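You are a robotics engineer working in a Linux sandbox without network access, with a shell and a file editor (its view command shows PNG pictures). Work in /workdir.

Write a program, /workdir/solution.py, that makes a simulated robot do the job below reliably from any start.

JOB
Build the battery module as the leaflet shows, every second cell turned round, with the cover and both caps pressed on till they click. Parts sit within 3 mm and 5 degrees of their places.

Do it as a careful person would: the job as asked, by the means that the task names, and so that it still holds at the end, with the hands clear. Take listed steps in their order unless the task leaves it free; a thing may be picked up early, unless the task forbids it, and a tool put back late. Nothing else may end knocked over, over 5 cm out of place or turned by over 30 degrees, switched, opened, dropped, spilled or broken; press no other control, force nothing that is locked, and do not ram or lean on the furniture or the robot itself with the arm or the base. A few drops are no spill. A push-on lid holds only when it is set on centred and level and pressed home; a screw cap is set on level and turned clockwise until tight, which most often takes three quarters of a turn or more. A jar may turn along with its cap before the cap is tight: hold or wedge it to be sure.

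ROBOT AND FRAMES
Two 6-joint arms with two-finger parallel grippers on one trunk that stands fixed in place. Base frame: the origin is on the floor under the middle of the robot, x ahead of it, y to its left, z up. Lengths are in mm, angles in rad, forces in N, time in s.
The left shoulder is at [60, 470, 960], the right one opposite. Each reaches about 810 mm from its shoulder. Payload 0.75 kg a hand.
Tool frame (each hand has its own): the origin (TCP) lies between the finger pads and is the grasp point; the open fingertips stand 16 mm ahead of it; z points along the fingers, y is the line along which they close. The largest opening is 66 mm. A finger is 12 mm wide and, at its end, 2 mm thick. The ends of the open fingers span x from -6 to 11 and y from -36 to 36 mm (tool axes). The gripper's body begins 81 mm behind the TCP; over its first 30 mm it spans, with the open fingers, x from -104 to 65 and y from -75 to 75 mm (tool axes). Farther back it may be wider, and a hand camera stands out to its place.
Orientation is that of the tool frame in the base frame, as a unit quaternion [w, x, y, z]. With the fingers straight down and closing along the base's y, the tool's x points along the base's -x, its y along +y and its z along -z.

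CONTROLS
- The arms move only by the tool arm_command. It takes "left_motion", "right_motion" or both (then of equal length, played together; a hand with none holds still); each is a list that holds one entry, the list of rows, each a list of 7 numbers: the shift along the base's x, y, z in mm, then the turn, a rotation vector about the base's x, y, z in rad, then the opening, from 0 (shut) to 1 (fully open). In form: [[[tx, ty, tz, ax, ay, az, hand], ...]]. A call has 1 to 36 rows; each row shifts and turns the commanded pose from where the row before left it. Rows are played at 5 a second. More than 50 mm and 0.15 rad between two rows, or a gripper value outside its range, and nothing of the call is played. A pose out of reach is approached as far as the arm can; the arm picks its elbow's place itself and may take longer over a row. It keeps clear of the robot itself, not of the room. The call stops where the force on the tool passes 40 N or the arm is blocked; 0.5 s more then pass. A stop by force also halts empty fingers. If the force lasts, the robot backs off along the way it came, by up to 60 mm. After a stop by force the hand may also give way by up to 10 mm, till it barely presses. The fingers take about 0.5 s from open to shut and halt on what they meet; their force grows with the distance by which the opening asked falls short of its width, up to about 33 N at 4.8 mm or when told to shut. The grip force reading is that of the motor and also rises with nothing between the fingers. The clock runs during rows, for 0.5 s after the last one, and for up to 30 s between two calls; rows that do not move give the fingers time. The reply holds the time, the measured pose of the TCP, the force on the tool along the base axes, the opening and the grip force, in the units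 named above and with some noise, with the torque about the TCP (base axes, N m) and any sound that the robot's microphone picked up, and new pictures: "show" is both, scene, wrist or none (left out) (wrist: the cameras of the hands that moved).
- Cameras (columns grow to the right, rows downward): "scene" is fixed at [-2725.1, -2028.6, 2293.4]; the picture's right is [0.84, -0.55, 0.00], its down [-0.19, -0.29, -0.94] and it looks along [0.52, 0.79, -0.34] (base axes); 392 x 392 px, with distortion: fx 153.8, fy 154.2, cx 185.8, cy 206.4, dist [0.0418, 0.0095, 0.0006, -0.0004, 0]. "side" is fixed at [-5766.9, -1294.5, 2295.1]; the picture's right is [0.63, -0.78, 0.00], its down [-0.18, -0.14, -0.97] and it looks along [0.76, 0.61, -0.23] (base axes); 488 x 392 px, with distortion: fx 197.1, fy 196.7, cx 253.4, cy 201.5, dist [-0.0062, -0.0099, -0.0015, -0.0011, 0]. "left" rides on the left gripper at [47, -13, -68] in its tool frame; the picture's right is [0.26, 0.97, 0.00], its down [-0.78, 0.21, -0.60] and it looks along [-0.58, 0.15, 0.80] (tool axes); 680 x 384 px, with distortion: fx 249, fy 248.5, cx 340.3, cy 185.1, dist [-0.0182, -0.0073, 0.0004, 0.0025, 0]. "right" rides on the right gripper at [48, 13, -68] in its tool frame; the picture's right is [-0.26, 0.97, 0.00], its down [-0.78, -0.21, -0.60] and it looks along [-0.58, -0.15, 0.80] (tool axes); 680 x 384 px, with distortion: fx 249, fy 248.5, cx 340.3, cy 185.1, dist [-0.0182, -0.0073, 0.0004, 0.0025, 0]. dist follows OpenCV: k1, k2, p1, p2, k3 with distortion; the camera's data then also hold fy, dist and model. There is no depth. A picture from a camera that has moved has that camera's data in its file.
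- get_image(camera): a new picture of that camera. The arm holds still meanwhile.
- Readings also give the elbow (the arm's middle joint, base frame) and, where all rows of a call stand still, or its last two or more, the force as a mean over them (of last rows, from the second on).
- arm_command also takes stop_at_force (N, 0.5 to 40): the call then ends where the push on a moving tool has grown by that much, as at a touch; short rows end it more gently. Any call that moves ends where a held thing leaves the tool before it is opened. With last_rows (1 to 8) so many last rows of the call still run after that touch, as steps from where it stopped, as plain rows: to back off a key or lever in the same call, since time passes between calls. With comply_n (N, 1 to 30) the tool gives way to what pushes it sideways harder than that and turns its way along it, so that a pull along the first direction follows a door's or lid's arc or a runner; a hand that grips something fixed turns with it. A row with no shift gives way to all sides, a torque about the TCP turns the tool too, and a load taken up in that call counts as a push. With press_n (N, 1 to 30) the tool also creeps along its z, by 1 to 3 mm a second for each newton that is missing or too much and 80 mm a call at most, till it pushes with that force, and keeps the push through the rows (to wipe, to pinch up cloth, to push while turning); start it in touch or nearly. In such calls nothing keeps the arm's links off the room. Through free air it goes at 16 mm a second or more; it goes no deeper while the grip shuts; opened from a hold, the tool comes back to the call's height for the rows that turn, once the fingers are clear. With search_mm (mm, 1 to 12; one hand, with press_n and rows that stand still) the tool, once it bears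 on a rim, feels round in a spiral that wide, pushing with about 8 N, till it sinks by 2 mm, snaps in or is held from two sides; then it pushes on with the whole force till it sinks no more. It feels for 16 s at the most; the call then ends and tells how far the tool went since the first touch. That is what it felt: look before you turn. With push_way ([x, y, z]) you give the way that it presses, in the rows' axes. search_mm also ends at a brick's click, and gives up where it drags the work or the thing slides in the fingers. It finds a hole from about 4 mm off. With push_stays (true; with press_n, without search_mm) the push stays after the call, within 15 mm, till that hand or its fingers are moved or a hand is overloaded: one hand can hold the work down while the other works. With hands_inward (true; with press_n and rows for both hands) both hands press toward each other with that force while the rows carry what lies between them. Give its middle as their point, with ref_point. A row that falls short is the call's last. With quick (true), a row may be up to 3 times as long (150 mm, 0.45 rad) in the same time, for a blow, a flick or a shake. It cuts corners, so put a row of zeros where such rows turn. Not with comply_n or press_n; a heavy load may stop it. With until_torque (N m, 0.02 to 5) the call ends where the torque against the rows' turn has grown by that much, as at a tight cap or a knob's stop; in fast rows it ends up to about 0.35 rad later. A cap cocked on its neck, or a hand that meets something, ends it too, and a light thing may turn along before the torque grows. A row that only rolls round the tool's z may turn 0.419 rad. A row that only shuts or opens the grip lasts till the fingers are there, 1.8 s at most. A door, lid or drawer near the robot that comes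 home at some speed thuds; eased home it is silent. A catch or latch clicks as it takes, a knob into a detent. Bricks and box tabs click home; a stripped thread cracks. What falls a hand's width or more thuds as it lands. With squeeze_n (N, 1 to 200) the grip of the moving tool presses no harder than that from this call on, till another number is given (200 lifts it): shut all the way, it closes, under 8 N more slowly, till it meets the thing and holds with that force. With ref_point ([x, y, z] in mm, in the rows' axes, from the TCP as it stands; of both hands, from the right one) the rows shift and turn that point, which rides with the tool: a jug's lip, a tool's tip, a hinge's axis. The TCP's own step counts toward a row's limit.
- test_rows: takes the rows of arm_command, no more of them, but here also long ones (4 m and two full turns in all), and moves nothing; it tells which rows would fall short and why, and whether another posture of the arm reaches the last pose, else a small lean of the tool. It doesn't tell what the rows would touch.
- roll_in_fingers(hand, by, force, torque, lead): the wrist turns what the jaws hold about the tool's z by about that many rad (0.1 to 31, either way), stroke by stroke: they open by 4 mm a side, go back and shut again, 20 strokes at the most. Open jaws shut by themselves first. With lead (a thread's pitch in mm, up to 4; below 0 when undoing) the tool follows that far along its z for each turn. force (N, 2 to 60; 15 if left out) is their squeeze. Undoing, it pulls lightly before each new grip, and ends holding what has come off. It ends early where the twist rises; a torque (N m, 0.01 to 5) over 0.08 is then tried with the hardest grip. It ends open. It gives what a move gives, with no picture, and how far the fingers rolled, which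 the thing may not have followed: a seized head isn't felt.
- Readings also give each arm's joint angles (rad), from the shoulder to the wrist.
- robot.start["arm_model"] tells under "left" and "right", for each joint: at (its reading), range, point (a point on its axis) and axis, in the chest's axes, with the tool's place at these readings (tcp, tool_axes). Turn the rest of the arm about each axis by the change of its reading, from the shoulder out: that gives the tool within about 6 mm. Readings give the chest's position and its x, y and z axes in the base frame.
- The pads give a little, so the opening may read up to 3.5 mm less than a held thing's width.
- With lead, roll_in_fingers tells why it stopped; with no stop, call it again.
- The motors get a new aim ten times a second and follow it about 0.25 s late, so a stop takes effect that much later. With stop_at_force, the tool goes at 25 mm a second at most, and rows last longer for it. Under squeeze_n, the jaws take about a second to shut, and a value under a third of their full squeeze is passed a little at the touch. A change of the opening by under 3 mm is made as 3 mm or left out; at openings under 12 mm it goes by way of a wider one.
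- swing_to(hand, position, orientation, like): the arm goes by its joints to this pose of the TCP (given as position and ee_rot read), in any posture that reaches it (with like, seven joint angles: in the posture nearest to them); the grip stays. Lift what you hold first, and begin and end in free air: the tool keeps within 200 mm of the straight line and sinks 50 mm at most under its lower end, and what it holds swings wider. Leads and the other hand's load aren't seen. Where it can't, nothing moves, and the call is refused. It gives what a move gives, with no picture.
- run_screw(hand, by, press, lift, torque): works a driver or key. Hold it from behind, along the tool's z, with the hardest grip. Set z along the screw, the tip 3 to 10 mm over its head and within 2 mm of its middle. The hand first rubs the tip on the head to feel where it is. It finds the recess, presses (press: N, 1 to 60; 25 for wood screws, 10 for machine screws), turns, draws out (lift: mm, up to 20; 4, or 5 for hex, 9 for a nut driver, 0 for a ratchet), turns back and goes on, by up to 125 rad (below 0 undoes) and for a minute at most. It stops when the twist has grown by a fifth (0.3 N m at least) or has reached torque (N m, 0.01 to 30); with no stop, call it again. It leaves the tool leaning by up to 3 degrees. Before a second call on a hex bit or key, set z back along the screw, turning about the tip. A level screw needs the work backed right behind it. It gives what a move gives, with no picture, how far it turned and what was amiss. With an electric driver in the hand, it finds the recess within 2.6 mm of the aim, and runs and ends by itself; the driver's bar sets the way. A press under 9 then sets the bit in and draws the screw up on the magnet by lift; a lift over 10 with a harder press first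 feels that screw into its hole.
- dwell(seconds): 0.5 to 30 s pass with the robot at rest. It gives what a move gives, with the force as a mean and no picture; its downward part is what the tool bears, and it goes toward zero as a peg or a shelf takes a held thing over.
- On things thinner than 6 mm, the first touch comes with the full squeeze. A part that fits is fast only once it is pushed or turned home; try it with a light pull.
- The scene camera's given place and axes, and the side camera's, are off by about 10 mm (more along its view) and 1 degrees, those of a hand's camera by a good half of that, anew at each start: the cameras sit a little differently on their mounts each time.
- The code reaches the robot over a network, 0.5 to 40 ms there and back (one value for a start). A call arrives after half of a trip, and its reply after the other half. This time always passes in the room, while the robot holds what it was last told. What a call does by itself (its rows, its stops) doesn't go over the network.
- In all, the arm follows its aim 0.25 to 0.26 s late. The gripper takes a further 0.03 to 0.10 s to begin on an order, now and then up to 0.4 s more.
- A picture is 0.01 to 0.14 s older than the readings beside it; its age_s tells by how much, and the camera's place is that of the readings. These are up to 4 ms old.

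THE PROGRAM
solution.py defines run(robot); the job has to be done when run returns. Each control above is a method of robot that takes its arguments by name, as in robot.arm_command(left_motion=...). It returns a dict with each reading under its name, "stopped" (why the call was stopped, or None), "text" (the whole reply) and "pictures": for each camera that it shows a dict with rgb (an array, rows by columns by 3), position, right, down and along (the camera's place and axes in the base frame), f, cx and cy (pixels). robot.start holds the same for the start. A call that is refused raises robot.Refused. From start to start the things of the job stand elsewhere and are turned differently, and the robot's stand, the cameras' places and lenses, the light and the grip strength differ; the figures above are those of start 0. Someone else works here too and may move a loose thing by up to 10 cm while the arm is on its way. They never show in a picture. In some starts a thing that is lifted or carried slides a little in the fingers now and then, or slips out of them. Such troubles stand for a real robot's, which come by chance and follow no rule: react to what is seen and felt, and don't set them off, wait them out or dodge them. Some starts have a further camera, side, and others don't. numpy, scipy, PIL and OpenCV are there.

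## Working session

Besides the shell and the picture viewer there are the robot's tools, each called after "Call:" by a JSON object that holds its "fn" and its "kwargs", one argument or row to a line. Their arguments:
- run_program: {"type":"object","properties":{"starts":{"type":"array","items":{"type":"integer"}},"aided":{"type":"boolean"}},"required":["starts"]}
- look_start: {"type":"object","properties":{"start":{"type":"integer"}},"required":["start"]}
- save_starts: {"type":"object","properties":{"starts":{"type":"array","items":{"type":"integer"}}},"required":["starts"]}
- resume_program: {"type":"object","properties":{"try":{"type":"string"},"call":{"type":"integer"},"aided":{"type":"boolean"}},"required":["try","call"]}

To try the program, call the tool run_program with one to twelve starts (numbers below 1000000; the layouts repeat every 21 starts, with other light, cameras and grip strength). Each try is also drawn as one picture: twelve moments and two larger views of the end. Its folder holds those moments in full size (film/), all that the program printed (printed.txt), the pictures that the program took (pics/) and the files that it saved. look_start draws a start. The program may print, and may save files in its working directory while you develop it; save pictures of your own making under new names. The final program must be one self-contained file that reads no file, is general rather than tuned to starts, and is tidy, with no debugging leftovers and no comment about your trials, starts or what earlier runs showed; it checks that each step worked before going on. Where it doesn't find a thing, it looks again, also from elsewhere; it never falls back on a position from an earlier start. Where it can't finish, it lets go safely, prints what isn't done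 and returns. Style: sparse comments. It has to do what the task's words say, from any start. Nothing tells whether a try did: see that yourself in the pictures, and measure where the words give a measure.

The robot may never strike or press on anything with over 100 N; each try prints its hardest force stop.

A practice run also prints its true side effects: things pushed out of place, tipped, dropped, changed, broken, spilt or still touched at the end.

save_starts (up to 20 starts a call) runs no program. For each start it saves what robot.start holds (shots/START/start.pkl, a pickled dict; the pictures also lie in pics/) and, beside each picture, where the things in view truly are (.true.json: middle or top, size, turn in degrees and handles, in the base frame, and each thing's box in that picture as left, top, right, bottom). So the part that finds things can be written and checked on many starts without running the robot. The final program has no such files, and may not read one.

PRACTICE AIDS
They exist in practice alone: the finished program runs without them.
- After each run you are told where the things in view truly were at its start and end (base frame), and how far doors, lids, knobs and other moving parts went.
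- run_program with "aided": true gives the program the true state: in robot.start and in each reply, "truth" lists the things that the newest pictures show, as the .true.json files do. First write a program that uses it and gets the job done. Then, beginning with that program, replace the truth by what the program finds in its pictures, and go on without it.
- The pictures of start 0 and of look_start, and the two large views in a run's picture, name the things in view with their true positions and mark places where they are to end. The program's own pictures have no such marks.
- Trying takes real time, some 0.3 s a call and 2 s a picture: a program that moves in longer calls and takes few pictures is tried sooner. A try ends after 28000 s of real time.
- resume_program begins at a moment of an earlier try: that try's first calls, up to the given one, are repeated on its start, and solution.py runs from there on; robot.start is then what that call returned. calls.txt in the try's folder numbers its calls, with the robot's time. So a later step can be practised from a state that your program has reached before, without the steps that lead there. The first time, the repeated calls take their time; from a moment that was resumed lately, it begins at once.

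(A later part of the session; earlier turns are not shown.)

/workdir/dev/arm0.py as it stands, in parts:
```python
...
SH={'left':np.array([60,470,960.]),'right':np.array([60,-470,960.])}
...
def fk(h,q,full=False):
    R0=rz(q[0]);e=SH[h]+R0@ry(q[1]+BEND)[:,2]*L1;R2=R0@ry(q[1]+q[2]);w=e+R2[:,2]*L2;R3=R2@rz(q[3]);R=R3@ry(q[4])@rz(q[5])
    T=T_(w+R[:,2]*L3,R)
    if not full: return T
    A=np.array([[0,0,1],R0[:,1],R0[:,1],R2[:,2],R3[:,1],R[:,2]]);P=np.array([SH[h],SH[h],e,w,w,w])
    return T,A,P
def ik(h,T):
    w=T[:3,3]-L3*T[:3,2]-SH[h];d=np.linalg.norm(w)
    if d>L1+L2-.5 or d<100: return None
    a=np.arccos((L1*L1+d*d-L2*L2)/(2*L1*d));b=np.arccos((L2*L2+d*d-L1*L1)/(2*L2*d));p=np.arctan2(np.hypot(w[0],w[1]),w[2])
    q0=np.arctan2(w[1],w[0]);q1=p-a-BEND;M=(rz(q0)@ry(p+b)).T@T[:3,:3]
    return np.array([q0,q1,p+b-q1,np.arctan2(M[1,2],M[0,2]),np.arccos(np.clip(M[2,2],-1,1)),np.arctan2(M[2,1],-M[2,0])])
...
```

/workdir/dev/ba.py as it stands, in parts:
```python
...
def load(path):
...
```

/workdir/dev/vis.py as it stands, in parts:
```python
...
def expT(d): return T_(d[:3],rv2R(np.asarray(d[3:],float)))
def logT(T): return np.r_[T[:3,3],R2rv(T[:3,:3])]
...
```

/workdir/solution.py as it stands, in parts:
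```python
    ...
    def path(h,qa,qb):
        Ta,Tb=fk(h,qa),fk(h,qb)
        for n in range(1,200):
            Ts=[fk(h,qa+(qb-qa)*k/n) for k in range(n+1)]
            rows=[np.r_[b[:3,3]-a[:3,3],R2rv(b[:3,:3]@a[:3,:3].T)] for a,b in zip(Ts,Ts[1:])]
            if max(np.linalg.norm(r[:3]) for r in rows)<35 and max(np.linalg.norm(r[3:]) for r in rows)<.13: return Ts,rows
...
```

View /tmp/m.png

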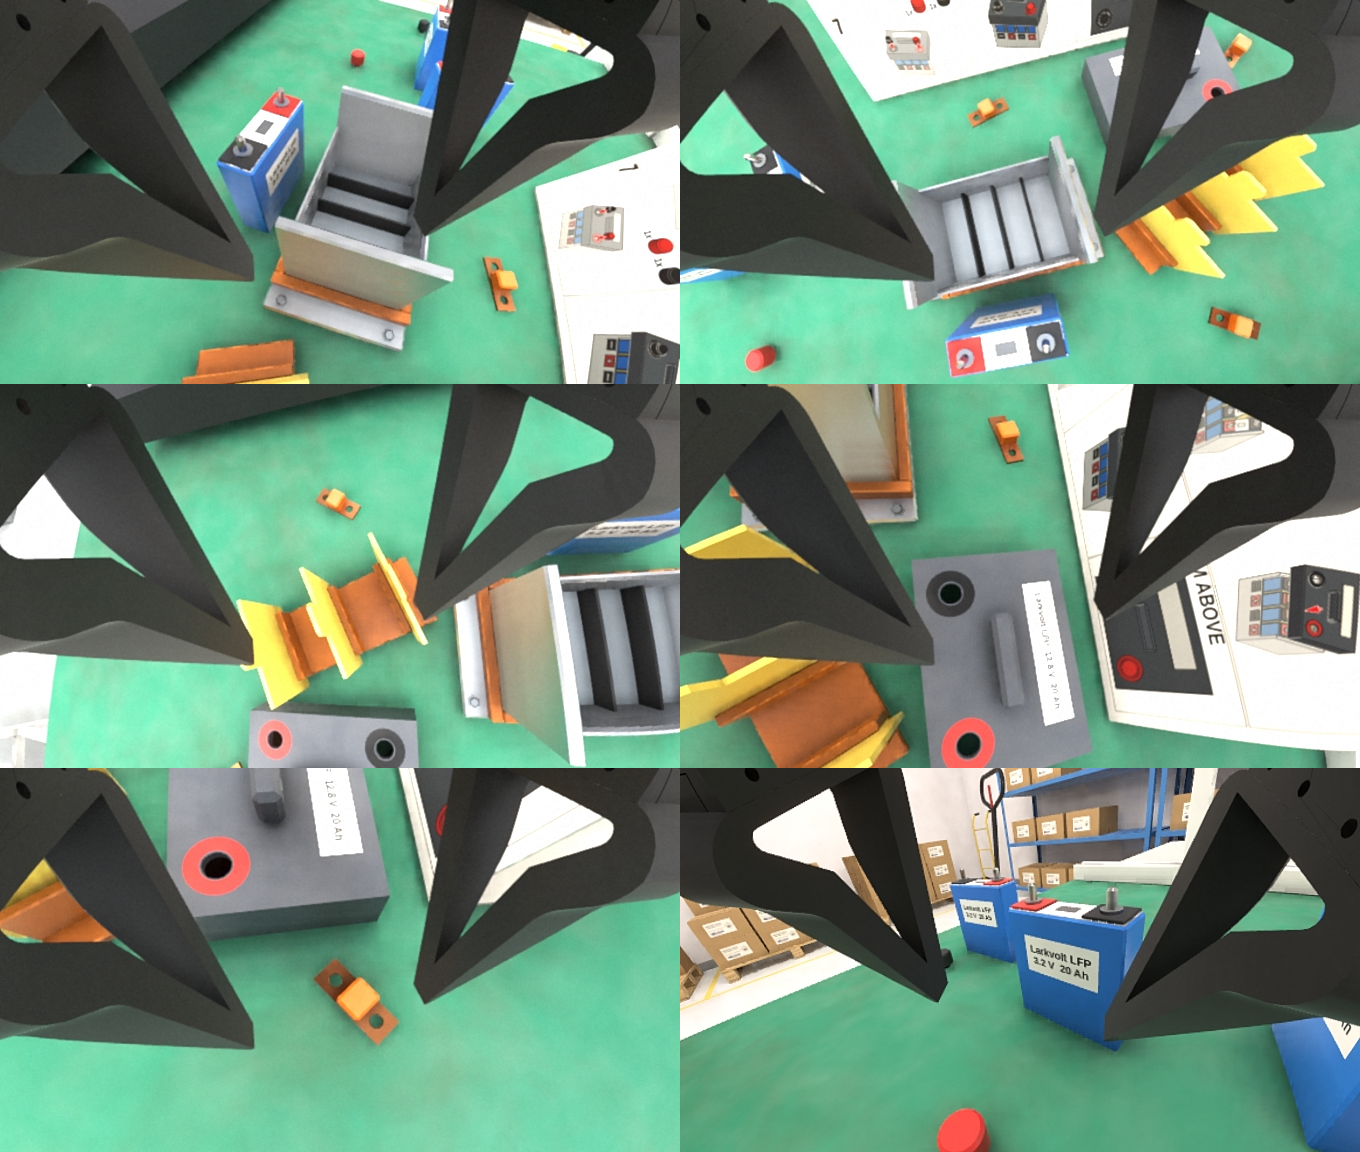

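```bash
cd /workdir && cat dev/ba2.py dev/bundle.py && python3 - <<'E'
import pickle,json
print(pickle.load(open('/tmp/par.pkl','rb')))
import glob
t=json.load(open(sorted(glob.glob('shots/13/*.true.json')+glob.glob('shots/13/pics/*.true.json'))[0]))
print(json.dumps(t)[:3000])
E
```

```text
from ba import *
FREE=dict(case='te tl hl fl ce ci cl pitch rt rh rc lw l0 l1 nw nh px py lp'.split(),cell='H rim r0 r1 vx vy wr wh pr ps lx l0 l1 ph'.split(),link='t hp hr kx ky c'.split(),
 red='c s'.split(),cover='H gx gy gc px py rr hr l0 l1 ly'.split(),sep='H tx c t'.split(),stand='t w0 w1 wx'.split())
if os.path.exists('/tmp/par.pkl'):
    for k,p in pickle.load(open('/tmp/par.pkl','rb')).items(): MAKE[k][1].update({a:b for a,b in p.items() if a in MAKE[k][1]})
exec(sys.argv[2] if len(sys.argv)>2 else '')
VV=[];OBJ={}
for s in (13,15):
    st,V=load(f'/workdir/runs/006_start{s}/log.pkl')
    for v,(T,sc) in zip(V,pickle.load(open(f'/tmp/cam{s}.pkl','rb'))):
        v.T=T;v.score=sc;v.s=s;v.objs=[]
        for t in v.truth:
            key=(s,t['name'],tuple(t['centre']));k,P=tpose(t);OBJ.setdefault(key,[k,P,np.zeros(6)]);v.objs.append(key)
    VV+=V
pi={};n=0
for k,f in FREE.items(): pi[k]=np.arange(n,n+len(f));n+=len(f)
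pi['black']=pi['red'];FREE['black']=FREE['red'];NP=n
oi={}
for key in OBJ: oi[key]=np.arange(n,n+6);n+=6
for reach in eval(sys.argv[1]):
    SD={k:dverts(m,p,FREE[k]) for k,(m,p) in MAKE.items()}
    A=np.zeros((n,n));b=np.zeros(n);A[np.arange(NP),np.arange(NP)]=1/1.**2;back=[]
    for key,(k,P,x) in OBJ.items():
        h0=np.array([.3,.3,.02,1e-4,1e-4,.005] if k!='case' else [.2,.2,.02,1e-4,1e-4,1e-4])**-2.*10
        if k=='sep': h0[3]=.01**-2
        A[oi[key],oi[key]]+=h0;b[oi[key]]-=h0*x
    for v in VV:
        if v.score<.3: continue
        it=[(SD[OBJ[k][0]][0],inv(v.T)@OBJ[k][1]@expT(OBJ[k][2])) for k in v.objs]
        e=edges(v,it,list(range(len(it))),v.T[2,:3],reach);Jc=jac(v,e['P'],e['n']);H0=np.diag(np.array([5,5,5,.03,.03,.03])**-2.)
        x,H,w,d,hit=solve(e,-Jc,H0,np.zeros(6),np.geomspace(reach*.7,max(.7,reach/3),5));v.T=v.T@expT(x);r=d+Jc@x;v.score=hit.mean()
        G=np.zeros((len(r),n))
        for j,key in enumerate(v.objs):
            sel=e['own']==j
            if sel.any():
                k=OBJ[key][0];G[np.ix_(sel,oi[key])]=Jc[sel]@adj(it[j][1]);G[np.ix_(sel,pi[k])]=param_jac(v,*SD[k],it[j][1],e,sel)
        B=-Jc.T@(G*w[:,None]);Hi=np.linalg.inv(H+H0);A+=G.T@(G*w[:,None])-B.T@Hi@B;b+=G.T@(w*r);back.append((v,Hi@B))
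    dx=np.linalg.solve(A,b)
    for v,K in back: v.T=v.T@expT(-K@dx)
    for k in FREE:
        if k!='black':
            for nm,d in zip(FREE[k],dx[pi[k]]): MAKE[k][1][nm]+=float(np.clip(d,-2,2))
    PC['cl']=np.clip(PC['cl'],.2,PC['tl']-.3);PC['ci']=np.clip(PC['ci'],.2,PC['te']-PC['ce']-.3);PB['ph']=max(PB['ph'],.1);PB['wh']=max(PB['wh'],PB['ph']+.2)
    for key in OBJ: OBJ[key][2]+=dx[oi[key]]
    print(reach,np.mean([v.score for v in VV]).round(3),end='; ')
print()
for k in FREE: print(k,{a:round(MAKE[k][1][a],2) for a in FREE[k]})
pickle.dump({k:p for k,(m,p) in MAKE.items()},open('/tmp/par.pkl','wb'))
for s in (13,15): pickle.dump([(v.T,v.score) for v in VV if v.s==s],open(f'/tmp/cam{s}.pkl','wb'))
pickle.dump(OBJ,open('/tmp/obj.pkl','wb'))
ims=[]
for kind,hw,cnt in (('case',110,3),('cell',90,2),('cover',110,1),('link',45,1),('red',45,1),('sep',90,1)):
    c=[]
    for v in VV:
        for k in v.objs:
            if OBJ[k][0]==kind and v.score>.4:
                P=tf(inv(v.T),k[2]);u=v.px(P)
                if P[2]>0 and abs(u[0]-340)<70 and 60<u[1]<220: c.append((P[2],len(c),v,u))
    for _,_,v,u in sorted(c)[:cnt*2:2]:
        it=[(SD[OBJ[k][0]][0],inv(v.T)@OBJ[k][1]@expT(OBJ[k][2])) for k in v.objs];sc=int(round(225/hw));x0=int(680-u[0]-225/sc);y0=int(np.clip(384-u[1]-225/sc,0,384-450//sc-1))
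        ims.append(overlay(v,it,v.T[2,:3],sc=sc,roi=(x0,y0,x0+450//sc+1,y0+450//sc+1))[:450,:450])
Image.fromarray(np.vstack([np.hstack(ims[i:i+3]) for i in (0,3,6)])).save('/tmp/m.png')
from models import *
np.set_printoptions(precision=2,suppress=True,linewidth=200)
def edge_list(sh):
    a=np.arange(len(sh.V));b=a+1
    b[sh.cut[1:]-1]=sh.cut[:-1]
    return a,b,np.repeat(np.arange(len(sh.N)),np.diff(sh.cut))
def dverts(make,P,names):
    sh=make(**P);D=[]
    for n in names:
        s2=make(**{**P,n:P[n]+1e-2});d=np.zeros_like(sh.V)
        ctr=lambda s:np.add.reduceat(s.V,s.cut[:-1])/np.diff(s.cut)[:,None]
        c1,c2=ctr(sh),ctr(s2)
        for i in range(len(sh.N)):
            j=np.argmin(np.linalg.norm(c2-c1[i],axis=1)+10*np.linalg.norm(s2.N-sh.N[i],axis=1))
            A=sh.V[sh.cut[i]:sh.cut[i+1]];B=s2.V[s2.cut[j]:s2.cut[j+1]]
            dd=(B[np.linalg.norm(A[:,None]-B[None],axis=2).argmin(1)]-A)/1e-2
            dd[np.abs(dd).max(1)>20]=0
            d[sh.cut[i]:sh.cut[i+1]]=dd
        D.append(d)
    return sh,np.array(D)
def param_jac(v,sh,D,T,e,sel):
    a,b,f=edge_list(sh);V=tf(T,sh.V);vis=((sh.N@T[:3,:3].T)[f]*V[a]).sum(1)<0;a,b=a[vis],b[vis]
    P=e['P'][sel];n=e['n'][sel];d=V[b]-V[a]
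    t=np.clip(((P[:,None]-V[a])*d).sum(2)/np.maximum((d*d).sum(1),1e-9),0,1);Q=V[a]+t[...,None]*d
    dist=np.linalg.norm(v.px(Q)-e['u'][sel][:,None],axis=2)+.3*np.abs(Q[...,2]-P[:,None,2])
    w=np.exp(-(dist-dist.min(1,keepdims=True))/.3)*(dist<4);w/=np.maximum(w.sum(1,keepdims=True),1e-9)
    dP=np.einsum('ne,kec->nkc',w*(1-t),D[:,a])+np.einsum('ne,kec->nkc',w*t,D[:,b])
    return np.einsum('nkc,nc->nk',dP@T[:3,:3].T,jac(v,P,n)[:,:3])
{'case': {'hx': 49.5, 'hy': 72.0, 'H': 100.0, 'te': 8.13936579195225, 'tl': 1.9998480720752192, 'hl': 61.02123454601169, 'fl': 0.7711252178061723, 'ce': 1.5638279187243311, 'ci': np.float64(2.555521978144003), 'cl': np.float64(1.663181837160005), 'pitch': 33.3323010190732, 'rt': 2.329340252449369, 'rh': 23.19219391324431, 'rc': -0.18143080270356002, 'lw': 11.983365085584305, 'l0': 33.58184868255976, 'l1': 56.191754928244244, 'nw': 9.617782262591144, 'nh': 10.25056513094342, 'px': 58.54743905142669, 'py': 100.39444602123406, 'lp': 33.066973529083505}, 'cell': {'hx': 45.0, 'hy': 14.0, 'H': 92.75186817121187, 'top': 111.0, 'rim': 1.4419574508217845, 'r0': 16.8942145023266, 'r1': 43.462431510196794, 'vx': 8.005466176279164, 'vy': 4.444935111033421, 'wr': 6.611345399037229, 'wh': 6.33716038387536, 'pr': 3.1587058351856543, 'pc': 1.5, 'ps': 30.103340223708084, 'lx': 30.362816307851077, 'l0': 46.34493817149443, 'l1': 77.10502971028166, 'ph': 2.71891138035154}, 'link': {'hx': 26.0, 'hy': 9.0, 't': 3.1612847135707973, 'hp': 16.507548609818166, 'hr': 4.129657320690891, 'kx': 8.111743540391442, 'ky': 9.147429004517459, 'H': 16.0, 'c': 1.3025106839459224}, 'red': {'r': 12.0, 'H': 22.0, 'c': 2.213954811631245, 's': 5.222181030476531, 'sr': 5.5}, 'black': {'r': 12.0, 'H': 22.0, 'c': 2.213954811631245, 's': 5.222181030476531, 'sr': 5.5}, 'cover': {'hx':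 53.5, 'hy': 76.0, 'H': 33.18397910108752, 'top': 51.0, 'gx': 6.929337547057815, 'gy': 28.126780007137288, 'gc': 2.8887529294868455, 'px': -29.86793251664485, 'py': 49.45856810301283, 'rr': 16.51740228659482, 'hr': 7.154566838086858, 'l0': 21.729623526117308, 'l1': 44.4588020292053, 'ly': 50.28270175895684}, 'sep': {'hx': 44.5, 't': 1.6909738504587934, 'H': 74.29975517675253, 'top': 93.0, 'tx': 12.133983899369257, 'c': 2.690200998128183}, 'stand': {'hx': 35.0, 'hy': 85.0, 't': 5.737914587025014, 'H': 30.0, 'w0': 2.0067074542582772, 'w1': 9.212671988998952, 'wx': 34.661322289164644}}
{"time_s": 0.0, "things": [{"name": "slim prismatic cell", "centre": [360.0, -91.0, 795.0], "size": [28.0, 90.0, 111.0], "yaw": -3.0, "tilt": 0, "foot_top_z": [740.0, 851.0], "box": [24, -18, 186, 69]}, {"name": "slim prismatic cell", "centre": [533.0, 84.0, 795.0], "size": [28.0, 90.0, 111.0], "yaw": 106.0, "tilt": 0, "foot_top_z": [740.0, 851.0], "box": [234, 157, 275, 245]}, {"name": "slim prismatic cell", "centre": [496.0, 229.0, 795.0], "size": [28.0, 90.0, 111.0], "yaw": 2.0, "tilt": 0, "foot_top_z": [740.0, 851.0], "box": [326, 173, 393, 235]}, {"name": "slim prismatic cell", "centre": [541.0, 390.0, 795.0], "size": [28.0, 90.0, 111.0], "yaw": -174.0, "tilt": 0, "foot_top_z": [740.0, 851.0], "box": [399, 217, 434, 272]}, {"name": "cell separator", "centre": [406.0, -252.0, 792.0], "size": [3.0, 89.0, 93.0], "yaw": -67.0, "tilt": 0, "foot_top_z": [746.0, 839.0], "box": [-46, -24, 24, 92]}, {"name": "push-on link", "centre": [598.0, -441.0, 748.0], "size": [52.0, 18.0, 16.0], "yaw": 126.0, "tilt": 0, "foot_top_z": [740.0, 756.0]}, {"name": "cell separator", "centre": [430.0, -307.0, 792.0], "size": [3.0, 89.0, 93.0], "yaw": -67.0, "tilt": 0, "foot_top_z": [746.0, 839.0], "box": [-47, 18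, -11, 96]}, {"name": "push-on link", "centre": [604.0, -115.0, 748.0], "size": [52.0, 18.0, 16.0], "yaw": -77.0, "tilt": 0, "foot_top_z": [740.0, 756.0]}, {"name": "cell separator", "centre": [453.0, -363.0, 792.0], "size": [3.0, 89.0, 93.0], "yaw": -67.0, "tilt": 0, "foot_top_z": [746.0, 839.0], "box": [-47, 87, -44, 96]}, {"name": "push-on link", "centre": [294.0, -313.0, 748.0], "size": [52.0, 18.0, 16.0], "yaw": 56.0, "tilt": 0, "foot_top_z": [740.0, 756.0]}, {"name": "module cover", "centre": [565.0, -318.0, 765.0], "size": [152.0, 107.0, 51.0], "yaw": -90.0, "tilt": 0, "foot_top_z": [740.0, 791.0], "box": [-53, 79, 15, 136]}, {"name": "black terminal cap", "centre": [478.0, 417.0, 751.0], "size": [24.0, 24.0, 22.0], "yaw": 101.0, "tilt": 0, "foot_top_z": [740.0, 762.0]}, {"name": "red terminal cap", "centre": [378.0, 210.0, 751.0], "size": [24.0, 24.0, 22.0], "yaw": 134.0, "tilt": 0, "foot_top_z": [740.0, 762.0], "box": [364, 110, 381, 130]}, {"name": "module case", "centre": [455.0, -100.0, 798.0], "size": [144.0, 99.0, 100.0], "yaw": -90.0, "tilt": 0, "foot_top_z": [748.0, 848.0], "box": [-10, 42, 191, 137]}, {"name": "separator stand", "centre": [430.0, -307.0, 755.0], "size": [170.0, 70.0, 30.0], "yaw": -67.0, "tilt": 0, "foot_top_z": [740.0, 770.0], "box": [-22, -15, 52, 64]}]}
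```

```bash
cd /workdir && cp /tmp/par.pkl /tmp/obj.pkl /tmp/cam13.pkl /tmp/cam15.pkl dev/ && cat > /tmp/k1.py <<'E'
import sys; sys.path.insert(0,'/workdir/dev')
from ba import *
from scipy.optimize import least_squares
D=[]
for s in (13,15):
    st,V=load(f'/workdir/runs/006_start{s}/log.pkl')
    log=[l for l in pickle.load(open(f'/workdir/runs/006_start{s}/log.pkl','rb'))[1] if l[3]!='finger']
    for v,(T,sc),l in zip(V,pickle.load(open(f'/workdir/dev/cam{s}.pkl','rb')),log):
        # information of the view
        D.append(dict(s=s,h=v.hand,q=v.q,qc=v.qc,qp=v.qp,T=T,M=v.M,sc=sc,tag=v.tag,F=l[2][v.hand+'_wrist_force']))
pickle.dump(D,open('/workdir/dev/kd.pkl','wb'))
E
python3 /tmp/k1.py && cat > /tmp/k2.py <<'E'
import sys; sys.path.insert(0,'/workdir/dev')
from ba import *
D=pickle.load(open('/workdir/dev/kd.pkl','rb'))
for s in (13,15):
  for h in SH:
    print(s,h)
    for d in D:
        if d['s']==s and d['h']==h and d['sc']>.6:
            Tt=d['T']@inv(d['M']);q=ik(h,Tt)
            if q is None: continue
            print(d['tag'][:4].ljust(4),d['q'].round(2),np.rint((q-d['q'])*1000).astype(int),np.sign(d['qc']-d['qp']).astype(int))
E
python3 /tmp/k2.py | head -70
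```

```text
left 0.9864864864864865 [-0.21  3.09 -4.88 -0.    0.    0.02]
right 0.9324324324324325 [-1.26  3.59 -2.21 -0.    0.    0.01]
left 0.9864864864864865 [ 3.98  2.75  5.38 -0.01  0.01 -0.  ]
right 0.972972972972973 [-0.92  4.23 -1.56  0.   -0.   -0.01]
13 left
case [-0.88  0.86  0.63 -0.12  1.43  0.78] [ 28  47 -89 -51  83 -71] [-1  1 -1 -1  1  1]
case [-0.93  0.67  1.13 -0.1   1.12  0.07] [ 31  19 -29 -52  49 -63] [-1 -1  1  1 -1 -1]
case [-1.19  0.88  0.71  0.38  1.16 -2.61] [ 28  12 -16 -50  42 -65] [-1  1 -1  1  1 -1]
case [-0.85  0.68  1.11 -0.25  1.04 -0.32] [ 32  22 -33 -56  54 -61] [ 1 -1  1 -1 -1  1]
case [-0.69  0.59  1.34 -0.57  0.97  1.28] [ 27  25 -40 -48  57 -75] [ 1 -1  1 -1 -1  1]
case [-0.93  0.46  1.78 -0.54  0.35  0.49] [ 37  16 -25 -59  58 -56] [-1  1 -1 -1 -1  1]
case [-1.27  0.75  1.01  0.52  1.19 -1.27] [ 31   3   1 -47  29 -64] [-1  1 -1  1 -1 -1]
case [-1.1   0.71  0.99  0.34  0.96  2.82] [ 27  18 -27 -54  50 -61] [ 1 -1 -1 -1 -1  1]
case [-1.14  0.8   1.02  0.71  1.1   1.28] [ 28  23 -39 -54  51 -53] [-1  1  1  1  1 -1]
cell [-0.63  0.9   0.66 -0.14  1.39 -2.71] [ 22  42 -79 -45  81 -76] [-1  1 -1 -1  1 -1]
cell [-0.63  0.8   0.93 -0.28  1.35 -0.39] [ 28  26 -44 -50  57 -70] [ 1 -1  1 -1 -1  1]
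cell [-0.9   0.62  1.3   0.5   0.97 -0.52] [ 31  16 -27 -56  42 -53] [-1  1 -1  1 -1 -1]
cell [-0.88  0.58  1.54  0.47  1.18 -1.49] [ 31  14 -23 -47  46 -63] [ 1 -1  1 -1  1 -1]
cell [-0.55  0.7   1.05  0.1   1.55  0.73] [ 27  32 -56 -50  62 -63] [-1  1 -1  1  1  1]
cell [-0.44  0.76  0.91 -0.1   1.71 -0.6 ] [ 28  38 -69 -52  75 -68] [ 1  1 -1 -1  1 -1]
cell [ 0.01  0.67  1.18 -0.12  1.52  1.32] [ 21  38 -65 -55  70 -78] [ 1 -1  1 -1 -1  1]
cell [-0.53  0.44  1.68  0.59  1.03 -1.69] [ 29  13 -27 -55  44 -58] [-1  1 -1  1 -1 -1]
cell [-0.16  0.96  0.62 -0.19  1.8  -1.59] [ 21  50 -96 -50  85 -80] [ 1  1 -1 -1  1 -1]
cap  [ 0.21  0.36  2.26 -1.23  0.51  2.45] [  15   13  -37    1   50 -145] [ 1  1  1 -1 -1  1]
cap  [-0.03  0.34  2.23 -0.48  0.37  0.77] [ 30  18 -36 -45  70 -74] [-1 -1 -1  1 -1 -1]
cap  [ 0.13  0.35  2.18 -0.84  0.55  1.94] [  17   19  -40  -20   60 -119] [ 1  1 -1 -1  1  1]
cap  [-0.71  0.41  1.96 -0.    0.78 -0.34] [ 37  14 -25 -56  54 -58] [-1  1 -1  1 -1 -1]
13 right
case [ 0.66  0.44  1.51 -0.06  1.14 -1.37] [ 35  -6  15 -64 -33   6] [ 1  1 -1 -1 -1 -1]
case [ 1.05  0.96  0.67 -0.48  1.67  2.08] [ 28   7  -2 -63 -19  -7] [ 1  1 -1 -1  1  1]
case [0.69 0.83 0.63 0.13 1.53 2.56] [ 28 -22  46 -63 -48  -8] [-1 -1 -1  1 -1  1]
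case [0.55 0.81 0.75 0.46 1.87 0.61] [ 29 -12  27 -63 -47  -8] [-1 -1  1  1  1 -1]
case [0.63 0.79 0.81 0.26 1.82 0.12] [ 30  -6  17 -61 -40  -2] [ 1 -1  1 -1 -1 -1]
case [0.56 0.71 1.23 0.64 1.15 1.72] [ 28 -10  23 -64 -44  -7] [-1 -1  1  1 -1  1]
case [ 0.53  0.4   1.48  0.05  1.12 -1.97] [ 34 -12  23 -65 -37   5] [-1 -1  1 -1 -1 -1]
case [ 1.01  0.66  1.24 -0.55  1.39 -0.98] [ 31   3   6 -57 -25  -3] [ 1  1 -1 -1  1  1]
case [ 0.8   0.52  1.24 -0.23  1.27 -2.26] [ 34  -8  22 -65 -33   6] [-1 -1  1  1 -1 -1]
case [ 0.76  0.08  1.98  0.1   0.76 -0.1 ] [ 39  -3   6 -79 -32  22] [-1 -1  1  1 -1  1]
case [ 0.86  0.47  1.48 -0.29  1.01 -0.56] [ 33   1   5 -64 -25   2] [ 1  1 -1 -1  1 -1]
case [ 0.61  0.55  1.28  0.04  1.   -2.57] [ 30 -14  30 -65 -41   2] [-1  1 -1  1 -1 -1]
case [0.55 0.79 0.88 0.35 1.28 2.78] [ 28 -24  48 -63 -52 -11] [-1  1 -1  1  1  1]
case [ 0.85  0.45  1.27 -0.25  1.21 -2.43] [ 36  -7  20 -68 -30   8] [ 1 -1  1 -1 -1 -1]
sep  [ 0.68  0.18  1.92 -0.55  0.93 -2.39] [ 39  -2   7 -62  -9   4] [-1 -1  1 -1 -1  1]
sep  [ 0.38 -0.11  2.43 -0.07  0.55 -0.38] [ 43 -13  14 -79 -28  29] [-1 -1  1  1 -1  1]
sep  [ 0.3  -0.13  2.32  0.26  0.66 -0.93] [ 39 -15  13 -72 -33  20] [-1 -1 -1  1  1 -1]
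sep  [ 0.55  0.55  1.4  -0.08  1.42  1.99] [ 28  -9  19 -61 -32   0] [ 1  1 -1 -1  1  1]
sep  [ 0.38  0.39  1.62 -0.09  1.25 -2.51] [ 29 -13  22 -55 -31  -3] [ 1  1 -1 -1  1 -1]
sep  [ 0.48  0.34  1.74 -0.15  1.33 -0.23] [ 33  -6  14 -58 -31   4] [ 1 -1  1 -1  1  1]
cove [ 0.5   0.6   1.36 -0.29  1.07  2.03] [ 26 -13  24 -64 -32   0] [ 1  1 -1 -1 -1  1]
cove [ 0.5   0.79  1.07 -0.44  1.44 -0.98] [ 28 -10  23 -56 -33  -3] [ 1  1 -1 -1  1 -1]
cove [ 0.42  0.54  1.62 -0.69  0.86 -1.3 ] [ 29 -12  23 -58 -30  -1] [-1 -1  1 -1 -1 -1]
cove [ 0.42  0.71  1.16 -0.17  1.19  2.6 ] [ 26 -18  33 -64 -37   0] [ 1  1 -1 -1  1  1]
cove [0.23 0.83 0.83 0.16 1.53 2.07] [ 22 -34  62 -58 -58 -13] [-1  1 -1  1  1 -1]
cove [ 0.1   0.71  1.2   0.03  1.29 -1.88] [ 26 -26  45 -56 -48  -6] [-1  1 -1  1  1 -1]
cove [0.29 0.72 1.17 0.06 1.2  1.78] [ 23 -20  35 -60 -43  -7] [ 1  1 -1  1 -1  1]
cove [ 0.22  0.65  1.27  0.01  1.21 -2.25] [ 27 -24  41 -58 -46  -4] [-1 -1  1 -1  1 -1]
link [-0.1   0.85  1.15  0.34  1.25 -2.06] [ 23 -27  49 -51 -51 -17] [-1  1 -1  1  1  1]
link [ 0.19  0.88  1.11 -0.39  1.3  -1.3 ] [ 26 -24  49 -59 -51   6] [-1  1 -1 -1  1 -1]
link [0.01 0.73 1.4  0.17 0.93 1.55] [ 19 -19  35 -53 -44 -14] [-1  1 -1  1 -1  1]
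link [ 0.39  0.99  0.96  0.6   1.01 -1.18] [ 26  -8  16 -59 -34  -5] [ 1  1 -1  1 -1 -1]
link [ 0.61  0.07  2.56 -0.06  0.49 -0.05] [ 50  -6   9 -82 -26  47] [ 1  1  1 -1 -1 -1]
link [0.71 0.14 2.48 0.05 0.51 0.87] [ 38  -5  10 -72 -33  23] [ 1  1 -1  1  1  1]
link [ 0.46  0.03  2.62  0.59  0.31 -1.36] [  47  -15   13 -103  -35   62] [ 1  1  1  1 -1 -1]
15 left
case [-1.06  0.62  1.26  0.28  0.85 -1.06] [ 6  7 -6  4 15 72] [-1  1 -1  1 -1 -1]
case [-0.79  0.59  1.24 -0.41  0.89 -1.95] [  7  15 -20   8  26  61] [ 1 -1 -1 -1  1 -1]
case [-0.88  0.61  1.2   0.32  0.93  1.89] [ 5  5  0  5  9 69] [-1  1 -1  1  1  1]
case [-0.87  0.81  0.79 -0.18  1.1  -2.19] [  6  17 -25   4  25  68] [ 1  1 -1 -1  1 -1]
case [-0.98  0.61  1.18  0.14  1.15  0.05] [ 4  6 -2  6 11 68] [-1 -1  1  1  1  1]
case [-1.06  0.7   0.9  -0.03  1.32 -0.92] [ 3  8 -5  9 12 68] [-1  1 -1 -1  1 -1]
case [-0.77  0.71  1.11 -0.27  1.07  0.98] [ 5  6 -5  4 13 69] [ 1 -1  1 -1 -1  1]
case [-0.85  0.92  0.59 -0.14  1.5   1.03] [  2  13 -21  11  24  64] [-1  1 -1  1  1  1]
case [-0.96  0.66  1.16  0.28  1.08  1.3 ] [ 5  8 -6  5 15 71] [-1 -1  1  1 -1  1]
case [-1.09  0.89  0.71  0.56  1.55  1.18] [ 4  7 -3 10 12 71] [-1  1 -1  1  1 -1]Exception ignored on flushing sys.stdout:
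BrokenPipeError: [Errno 32] Broken pipe
```

```bash
cd /workdir && cat > /tmp/k3.py <<'E'
import sys; sys.path.insert(0,'/workdir/dev')
from ba import *
from scipy.optimize import least_squares
D=pickle.load(open('/workdir/dev/kd.pkl','rb'))
def grav(h,q):
    T,A,P=fk(h,q,True);w=P[3];e=P[2];z=T[:3,2]
    ms=[(1,(P[0]+e)/2,.8),(2,(e+w)/2,.7),(3,w,.2),(4,w+60*z,.3),(5,w+100*z-10*T[:3,0],.6)]
    return np.array([sum(m*9.81e-3*np.cross(c-P[j],[0,0,-1])@A[j] for k,c,m in ms if k>=j) for j in range(6)])
def model(d,x,use):
    h=d['h'];q=d['q']+x['off']
    if 'sag' in use: q=q+x['sag']*d['g']
    if 'bl' in use: q=q+x['bl']*np.sign(d['qc']-d['qp'])
    if 'blg' in use: q=q+x['blg']*np.tanh(d['g']/.03)
    if 'gain' in use: q=q+x['gain']*d['q']
    T=fk(h,q)
    if 'base' in use: T=T_(SH[h],np.eye(3))@expT(x['base'])@T_(-SH[h],np.eye(3))@T
    return T@d['M']@expT(x['M'])
PRI=dict(off=np.ones(6)*.1,M=np.array([1,1,1,.005,.005,.005]),sag=np.array([1e-6,.01,.01,.03,.03,.03]),bl=np.ones(6)*.01,blg=np.ones(6)*.01,gain=np.ones(6)*.01,base=np.array([3,3,3,.01,.01,.01]))
for d in D: d['g']=grav(d['h'],d['q'])
for use in (['off','M'],['off','M','sag'],['off','M','sag','bl'],['off','M','sag','blg'],['off','M','sag','gain'],['off','M','sag','base']):
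  print(use)
  for s in (13,15):
    for h in SH:
        L=[d for d in D if d['s']==s and d['h']==h and d['sc']>.6]
        def un(p): return {k:p[6*i:6*i+6]*PRI[k] for i,k in enumerate(use)}
        C=T_([0,0,170],np.eye(3))
        def err(p): x=un(p);return np.array([logT(inv(model(d,x,use)@C)@d['T']@C) for d in L])
        r=least_squares(lambda p:np.r_[(err(p)/[.4,.4,.6,.003,.003,.002]).ravel(),p],np.zeros(6*len(use)),loss='soft_l1')
        E=err(r.x);x=un(r.x)
        print(s,h[0],len(L),(np.median(np.abs(E),0)*1.48*[1,1,1,1e3,1e3,1e3]).round(2),{k:(x[k]*(1e3 if k not in('M','base') else np.array([1,1,1,1e3,1e3,1e3]))).round(1).tolist() for k in (use if len(use)<4 else use[-1:])})
E
python3 /tmp/k3.py
```

```text
['off', 'M']
13 l 22 [1.79 0.75 1.18 5.22 2.65 4.97] {'off': [26.7, 18.8, -26.4, -49.3, 46.9, -66.5], 'M': [0.6, 1.6, -0.1, 1.0, -1.1, -1.9]}
13 r 35 [1.61 1.33 1.   5.42 5.12 3.9 ] {'off': [26.8, -6.7, 17.1, -58.0, -33.7, -3.5], 'M': [0.8, 1.7, 0.4, -1.4, 0.5, -0.6]}
15 l 25 [0.9  1.04 0.81 3.83 4.29 4.27] {'off': [5.6, 9.1, -8.3, 2.4, 12.9, 68.4], 'M': [-0.6, 0.8, -0.8, 1.5, 0.0, 0.9]}
15 r 35 [0.47 0.49 0.81 4.14 4.47 1.93] {'off': [-11.7, 3.5, -10.3, 27.0, 17.4, -18.8], 'M': [0.2, -0.2, -0.3, 0.2, 2.3, 1.3]}
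['off', 'M', 'sag']
13 l 22 [1.34 0.99 0.86 4.43 2.6  2.43] {'off': [26.7, 18.4, -17.2, -50.6, 47.9, -66.7], 'M': [0.6, 2.4, -0.9, 1.6, -0.6, -1.5], 'sag': [0.0, 0.5, -3.4, -13.9, 3.8, -2.9]}
13 r 35 [1.5  0.73 0.78 5.18 6.27 2.12] {'off': [27.4, -19.5, 18.6, -58.3, -32.7, -3.2], 'M': [0.9, 1.2, 1.2, 0.1, 1.0, -0.2], 'sag': [-0.0, 1.1, 0.1, 7.3, -9.1, 14.9]}
15 l 25 [0.71 0.94 0.82 3.17 2.79 4.42] {'off': [5.5, 16.7, -20.9, 2.7, 12.2, 68.7], 'M': [-0.6, 0.8, -1.0, 1.8, 0.2, 1.1], 'sag': [0.0, -0.9, 3.5, -6.5, -8.9, 9.8]}
15 r 35 [0.49 0.39 0.74 4.19 4.74 2.06] {'off': [-11.6, -2.2, -7.3, 26.9, 18.3, -18.8], 'M': [0.2, -0.5, 0.1, 0.1, 2.4, 1.3], 'sag': [-0.0, 0.5, -0.8, 4.3, 6.3, -9.5]}
['off', 'M', 'sag', 'bl']
13 l 22 [1.27 0.87 0.89 5.19 1.94 3.01] {'bl': [-0.6, -0.0, 0.9, -0.3, -1.2, -1.0]}
13 r 35 [1.42 0.72 0.75 4.86 6.04 2.28] {'bl': [0.1, -0.2, -0.6, -0.3, 0.1, 0.4]}
15 l 25 [0.9  0.67 0.88 4.68 3.05 2.56] {'bl': [-1.1, 0.4, 1.2, -0.1, 1.2, 0.5]}
15 r 35 [0.46 0.39 0.75 3.77 4.45 2.23] {'bl': [0.2, -0.1, 0.0, 0.4, -0.2, 0.3]}
['off', 'M', 'sag', 'blg']
13 l 22 [1.24 0.99 0.87 3.97 3.11 3.05] {'blg': [-0.0, 0.2, -0.2, -2.3, 0.7, -0.8]}
13 r 35 [1.41 0.65 0.79 5.24 6.74 2.36] {'blg': [0.0, -0.2, 0.2, 0.8, -0.1, 2.1]}
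15 l 25 [0.77 0.83 0.82 3.24 3.08 3.02] {'blg': [-0.0, 0.2, -0.2, -3.3, -2.4, 0.5]}
15 r 35 [0.4  0.37 0.78 4.59 4.84 1.87] {'blg': [-0.0, -0.0, -0.1, 0.8, 0.3, -1.7]}
['off', 'M', 'sag', 'gain']
13 l 22 [0.61 0.56 0.72 3.99 2.19 2.9 ] {'gain': [-7.3, 4.8, 9.1, 8.3, 0.5, -0.2]}
13 r 35 [1.27 0.7  0.47 5.3  6.04 2.93] {'gain': [4.2, -8.3, -8.0, -1.9, -11.1, 0.2]}
15 l 25 [0.64 0.46 0.79 3.48 3.53 3.96] {'gain': [-4.1, -15.1, -3.3, -0.4, 0.5, -0.1]}
15 r 35 [0.36 0.37 0.63 3.92 3.66 2.45] {'gain': [0.5, 8.6, 6.1, 1.0, 4.9, 0.1]}
['off', 'M', 'sag', 'base']
13 l 22 [0.24 0.26 0.31 3.79 2.13 2.19] {'base': [6.4, 1.5, 2.4, -2.6, -6.7, 0.2]}
13 r 35 [0.17 0.28 0.23 1.86 1.5  0.66] {'base': [-6.0, 2.9, 1.1, -2.1, -10.9, 0.2]}
15 l 25 [0.25 0.21 0.47 3.12 2.65 0.87] {'base': [3.6, 1.2, 0.9, -1.4, -12.4, 0.0]}
15 r 35 [0.17 0.15 0.27 1.73 1.3  0.79] {'base': [1.6, -1.3, -0.8, -0.0, 9.7, -0.1]}
```

```bash
cd /workdir && sed -i "s/^for use in .*/PRI['base']=np.array([5,5,5,.015,.015,.015])\nfor use in (['off','M','base'],['off','M','base','sag'],['off','M','base','sag','bl'],['off','M','base','sag','blg'],['off','M','base','sag','gain']):/; s/use if len(use)<4 else use\[-1:\]/use if len(use)<5 else use[-1:]/" /tmp/k3.py && python3 /tmp/k3.py
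```

```text
['off', 'M', 'base']
13 l 22 [0.28 0.3  0.33 3.43 1.6  2.28] {'off': [17.0, 12.5, -3.0, -50.9, 37.8, -74.6], 'M': [0.9, 0.7, 0.6, -0.2, -1.4, -2.6], 'base': [6.9, 1.2, 1.8, -2.8, -5.5, 0.4]}
13 r 35 [0.17 0.27 0.19 1.9  1.84 0.81] {'off': [15.8, 11.2, 1.9, -53.3, -31.2, -15.7], 'M': [0.4, 1.1, 0.6, -1.8, 0.3, -0.4], 'base': [-6.1, 2.9, 0.9, -2.1, -10.9, 0.3]}
15 l 25 [0.2  0.29 0.49 3.1  2.56 0.94] {'off': [0.6, 10.6, 6.7, -1.6, 6.2, 64.8], 'M': [-0.6, 0.1, -0.2, 1.6, -0.7, 0.5], 'base': [3.6, 1.0, 1.4, -1.5, -11.3, 0.0]}
15 r 35 [0.17 0.14 0.28 1.57 1.38 0.72] {'off': [-7.9, -5.8, -9.3, 24.0, 19.5, -14.8], 'M': [0.3, -0.1, -0.0, 0.9, 1.6, 0.6], 'base': [1.6, -1.4, -0.4, 0.2, 9.4, -0.2]}
['off', 'M', 'base', 'sag']
13 l 22 [0.22 0.26 0.32 3.82 2.17 2.17] {'off': [17.2, 18.9, -1.8, -51.8, 39.1, -74.3], 'M': [0.9, 0.7, 0.7, -0.3, -1.5, -2.6], 'base': [6.5, 1.5, 2.6, -2.7, -6.9, 0.4], 'sag': [-0.0, -0.2, -1.4, -0.4, 1.0, 2.8]}
13 r 35 [0.17 0.28 0.23 1.86 1.49 0.66] {'off': [15.9, 9.8, 3.1, -53.3, -31.0, -15.7], 'M': [0.4, 0.9, 0.9, -1.8, 0.2, -0.4], 'base': [-6.1, 2.9, 1.1, -2.1, -11.0, 0.4], 'sag': [0.0, 0.1, -0.3, 2.1, 2.1, 9.7]}
15 l 25 [0.26 0.21 0.48 3.04 2.65 0.88] {'off': [0.6, 13.3, 8.9, -2.3, 8.0, 64.9], 'M': [-0.7, 0.3, -0.3, 1.7, -0.5, 0.6], 'base': [3.6, 1.2, 1.0, -1.5, -12.5, 0.0], 'sag': [-0.0, -0.1, -1.1, 1.8, -2.3, 15.5]}
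15 r 35 [0.17 0.15 0.27 1.76 1.27 0.82] {'off': [-7.9, -7.6, -8.2, 24.0, 20.0, -14.8], 'M': [0.3, 0.0, -0.2, 1.0, 1.6, 0.6], 'base': [1.6, -1.3, -0.8, -0.1, 9.8, -0.2], 'sag': [0.0, 0.1, -0.3, -1.0, -0.9, 2.7]}
['off', 'M', 'base', 'sag', 'bl']
13 l 22 [0.22 0.17 0.29 3.67 2.1  2.35] {'bl': [-0.1, -0.3, 0.1, -0.2, 0.1, -0.2]}
13 r 35 [0.16 0.21 0.24 1.81 1.44 0.76] {'bl': [-0.2, 0.2, 0.1, 0.2, -0.2, 0.0]}
15 l 25 [0.2  0.16 0.38 3.56 1.88 1.47] {'bl': [0.1, -0.4, -0.4, 0.0, -0.2, 0.9]}
15 r 35 [0.19 0.14 0.27 1.85 1.22 0.83] {'bl': [0.1, 0.0, -0.0, 0.0, -0.0, 0.2]}
['off', 'M', 'base', 'sag', 'blg']
13 l 22 [0.22 0.17 0.3  3.65 1.94 2.33] {'blg': [0.0, 0.2, -0.0, 0.5, 1.0, 0.2]}
13 r 35 [0.2  0.25 0.24 1.95 1.57 0.88] {'blg': [0.0, 0.1, 0.0, -0.0, 0.5, 1.1]}
15 l 25 [0.22 0.24 0.44 3.45 2.26 0.87] {'blg': [-0.0, 0.1, 0.1, -0.8, -0.6, 1.8]}
15 r 35 [0.19 0.16 0.27 1.77 1.23 0.82] {'blg': [0.0, -0.1, -0.1, -0.1, 0.2, 0.3]}
['off', 'M', 'base', 'sag', 'gain']
13 l 22 [0.31 0.27 0.29 3.9  2.25 1.35] {'gain': [-1.8, -5.0, 2.8, 6.9, 3.5, 0.1]}
13 r 35 [0.17 0.23 0.23 1.98 1.67 0.56] {'gain': [-0.1, 0.2, -1.2, 1.7, 0.2, 0.1]}
15 l 25 [0.21 0.2  0.57 2.84 1.83 1.24] {'gain': [1.8, 0.9, -1.6, -0.8, -1.4, 0.6]}
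15 r 35 [0.15 0.14 0.27 1.84 1.49 0.7 ] {'gain': [-0.6, 1.4, 0.4, 1.1, 0.1, 0.2]}
```

```bash
cd /workdir
cat > /tmp/s1.py <<'E'
import sys; sys.path.insert(0,'/workdir/dev')
from ba import *
D=pickle.load(open('/workdir/dev/kd.pkl','rb'))
def grav(h,q):
    T,A,P=fk(h,q,True);w=P[3];e=P[2];z=T[:3,2]
    ms=[(1,(P[0]+e)/2,.8),(2,(e+w)/2,.7),(3,w,.2),(4,w+60*z,.3),(5,w+100*z-10*T[:3,0],.6)]
    return np.array([sum(m*9.81e-3*np.cross(c-P[j],[0,0,-1])@A[j] for k,c,m in ms if k>=j) for j in range(6)])
for s in (13,15):
  for h in SH:
    L=[d for d in D if d['s']==s and d['h']==h]
    E=np.array([d['q']-d['qc'] for d in L])*1e3;S=np.array([d['qc']-d['qp'] for d in L]);G=np.array([grav(h,d['q']) for d in L])
    print(s,h)
    for j in range(6):
        o=''
        for sg in (1,-1):
            m=S[:,j]*sg>.08
            A=np.c_[np.ones(m.sum()),G[m,j]];c=np.linalg.lstsq(A,E[m,j],rcond=None)[0]
            o+=f'  dir{sg:+d} n={m.sum()} mean {E[m,j].mean():.1f} sd {E[m,j].std():.1f} fit {c.round(1)} res {(E[m,j]-A@c).std():.1f}'
        print(j,f'g {G[:,j].mean():.2f}±{G[:,j].std():.2f}',o)
st,log=pickle.load(open('/workdir/runs/004_start1/log.pkl','rb'))[:2] if 0 else (None,None)
x=pickle.load(open('/workdir/runs/004_start1/log.pkl','rb'));print(type(x),len(x),[type(a) for a in x[:2]])
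E
python3 /tmp/s1.py; ls runs/004_start1; head -c 1500 runs/004_start1/calls.txt
```

```text
13 left
0 g 0.00±0.00   dir+1 n=8 mean -2.0 sd 2.0 fit [-2.  0.] res 2.0  dir-1 n=13 mean 3.4 sd 2.0 fit [3.4 0. ] res 2.0
1 g 8.67±1.47   dir+1 n=15 mean 3.1 sd 3.7 fit [ 7.6 -0.5] res 3.6  dir-1 n=5 mean 47.9 sd 2.6 fit [8.6 4.3] res 0.9
2 g 3.85±0.70   dir+1 n=8 mean 0.1 sd 5.2 fit [-14.2   3.8] res 4.2  dir-1 n=13 mean 19.6 sd 8.5 fit [-25.7  11.3] res 6.8
3 g -0.04±0.21   dir+1 n=10 mean -3.4 sd 5.4 fit [-0.5 12.7] res 5.1  dir-1 n=11 mean 4.7 sd 2.6 fit [3.9 6.6] res 2.4
4 g 0.06±0.19   dir+1 n=8 mean -7.2 sd 3.5 fit [-7.4 -7.6] res 3.4  dir-1 n=13 mean 0.1 sd 3.8 fit [ 0.5 -5.2] res 3.6
5 g -0.00±0.01   dir+1 n=10 mean -3.1 sd 3.9 fit [ -1.6 282.7] res 2.8  dir-1 n=15 mean 4.3 sd 5.3 fit [   4.5 -149.4] res 5.0
13 right
0 g 0.00±0.00   dir+1 n=16 mean -0.1 sd 2.4 fit [-0.1  0. ] res 2.4  dir-1 n=11 mean 3.1 sd 1.8 fit [3.1 0. ] res 1.8
1 g 8.10±1.94   dir+1 n=18 mean 5.7 sd 3.4 fit [-2.8  1. ] res 2.8  dir-1 n=10 mean 40.8 sd 8.1 fit [5.9 4.5] res 2.0
2 g 3.83±0.55   dir+1 n=12 mean 0.2 sd 2.9 fit [ 0.8 -0.2] res 2.9  dir-1 n=19 mean 17.6 sd 6.4 fit [18.6 -0.3] res 6.4
3 g 0.01±0.19   dir+1 n=15 mean -2.3 sd 4.1 fit [-1.9  2.5] res 4.1  dir-1 n=14 mean 1.7 sd 2.4 fit [0.8 5.9] res 2.2
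4 g 0.01±0.12   dir+1 n=11 mean -6.5 sd 4.5 fit [-5.8 15.6] res 3.9  dir-1 n=13 mean -0.6 sd 4.5 fit [-0.4 -3.3] res 4.5
5 g -0.00±0.01   dir+1 n=15 mean 0.7 sd 2.3 fit [  0.7 -53.7] res 2.3  dir-1 n=18 mean 5.3 sd 4.3 fit [ 5.3 67.6] res 4.3
15 left
0 g 0.00±0.00   dir+1 n=8 mean -5.4 sd 2.8 fit [-5.4  0. ] res 2.8  dir-1 n=11 mean 1.4 sd 1.8 fit [1.4 0. ] res 1.8
1 g 8.86±1.21   dir+1 n=16 mean 9.1 sd 7.5 fit [-8.  2.] res 7.0  dir-1 n=4 mean 47.1 sd 6.4 fit [-12.4   6.8] res 0.9
2 g 4.01±0.49   dir+1 n=7 mean -5.7 sd 10.2 fit [14.9 -5.2] res 9.7  dir-1 n=16 mean 8.7 sd 14.1 fit [20.4 -3. ] res 14.0
3 g 0.02±0.16   dir+1 n=10 mean -1.6 sd 4.2 fit [ 0.4 17.8] res 3.6  dir-1 n=13 mean 2.7 sd 4.3 fit [2.  5.5] res 4.3
4 g 0.11±0.16   dir+1 n=7 mean -1.5 sd 9.5 fit [-1.6  3.6] res 9.4  dir-1 n=15 mean 6.4 sd 7.8 fit [ 5.2 11. ] res 7.7
5 g 0.00±0.01   dir+1 n=15 mean -5.7 sd 5.4 fit [ -7.1 302.6] res 4.9  dir-1 n=9 mean 2.5 sd 4.5 fit [   1.7 -154.7] res 4.3
15 right
0 g 0.00±0.00   dir+1 n=15 mean -20.1 sd 34.2 fit [-20.1   0. ] res 34.2  dir-1 n=13 mean -6.8 sd 21.2 fit [-6.8  0. ] res 21.2
1 g 8.08±1.56   dir+1 n=18 mean -1.5 sd 22.6 fit [-71.6   8.8] res 16.5  dir-1 n=11 mean 49.2 sd 11.9 fit [-4.9  6.6] res 9.3
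2 g 3.79±0.54   dir+1 n=15 mean -11.6 sd 31.3 fit [ 1.5 -3.6] res 31.3  dir-1 n=17 mean 0.1 sd 37.9 fit [-10.1   2.6] res 37.9
3 g 0.04±0.17   dir+1 n=14 mean 0.9 sd 19.1 fit [ 2.9 49.6] res 17.3  dir-1 n=15 mean 13.5 sd 19.5 fit [14.5 -7.2] res 19.4
4 g 0.00±0.15   dir+1 n=9 mean 10.7 sd 20.8 fit [11.4 14.4] res 20.7  dir-1 n=15 mean 13.8 sd 33.3 fit [12.  89.1] res 29.7
5 g -0.00±0.01   dir+1 n=18 mean -9.0 sd 39.1 fit [   -6.8 -1583.6] res 37.1  dir-1 n=19 mean 10.0 sd 37.7 fit [ 11.5 820.6] res 37.1
<class 'tuple'> 2 [<class 'dict'>, <class 'list'>]
calls.txt
film
film.png
log.pkl
pics
printed.txt
solution.py
1 1.4 s swing_to
2 2.5 s arm_command
3 3.7 s arm_command
4 4.8 s arm_command
5 5.9 s arm_command
6 7.1 s arm_command
7 8.2 s arm_command
8 9.3 s arm_command
9 10.5 s arm_command
10 11.6 s arm_command
11 12.7 s arm_command
12 13.8 s arm_command
13 15.0 s arm_command
14 16.1 s arm_command
15 17.2 s arm_command
16 18.4 s arm_command
17 19.5 s arm_command
18 20.6 s arm_command
19 21.8 s arm_command
20 22.9 s arm_command
21 24.0 s arm_command
22 25.1 s arm_command
23 26.3 s arm_command
24 27.4 s arm_command
25 28.5 s arm_command
26 29.7 s arm_command
27 30.8 s arm_command
28 31.9 s arm_command
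29 33.1 s arm_command
30 34.2 s arm_command
31 35.3 s arm_command
32 36.5 s arm_command
33 37.6 s arm_command
34 38.7 s arm_command
35 39.8 s arm_command
36 41.0 s arm_command
37 42.1 s arm_command
38 43.2 s arm_command
39 44.4 s arm_command
40 45.5 s arm_command
41 46.6 s arm_command
42 47.8 s arm_command
43 48.9 s arm_command
44 50.0 s arm_command
45 51.1 s arm_command
46 52.3 s arm_command
47 53.4 s arm_command
48 54.5 s arm_command
49 55.7 s arm_command
50 56.8 s arm_command
51 57.9 s arm_command
52 59.0 s arm_command
53 60.2 s arm_command
54 61.5 s arm_command
55 62.6 s arm_command
56 63.8 s arm_command
57 64.9 s arm_command
58 66.0 s arm_command
59 67.2 s arm_command
60 68.3 s arm_command
61 69.4 s arm_command
62 70.6 s arm_command
63 71.7 s arm_command
64 72.8 s arm_command
65 74.0 s arm_command
66 75.1 s arm_command
67 76.2 s arm_command
68 77.3 s arm_command
69 78.5 s arm_command
70
```

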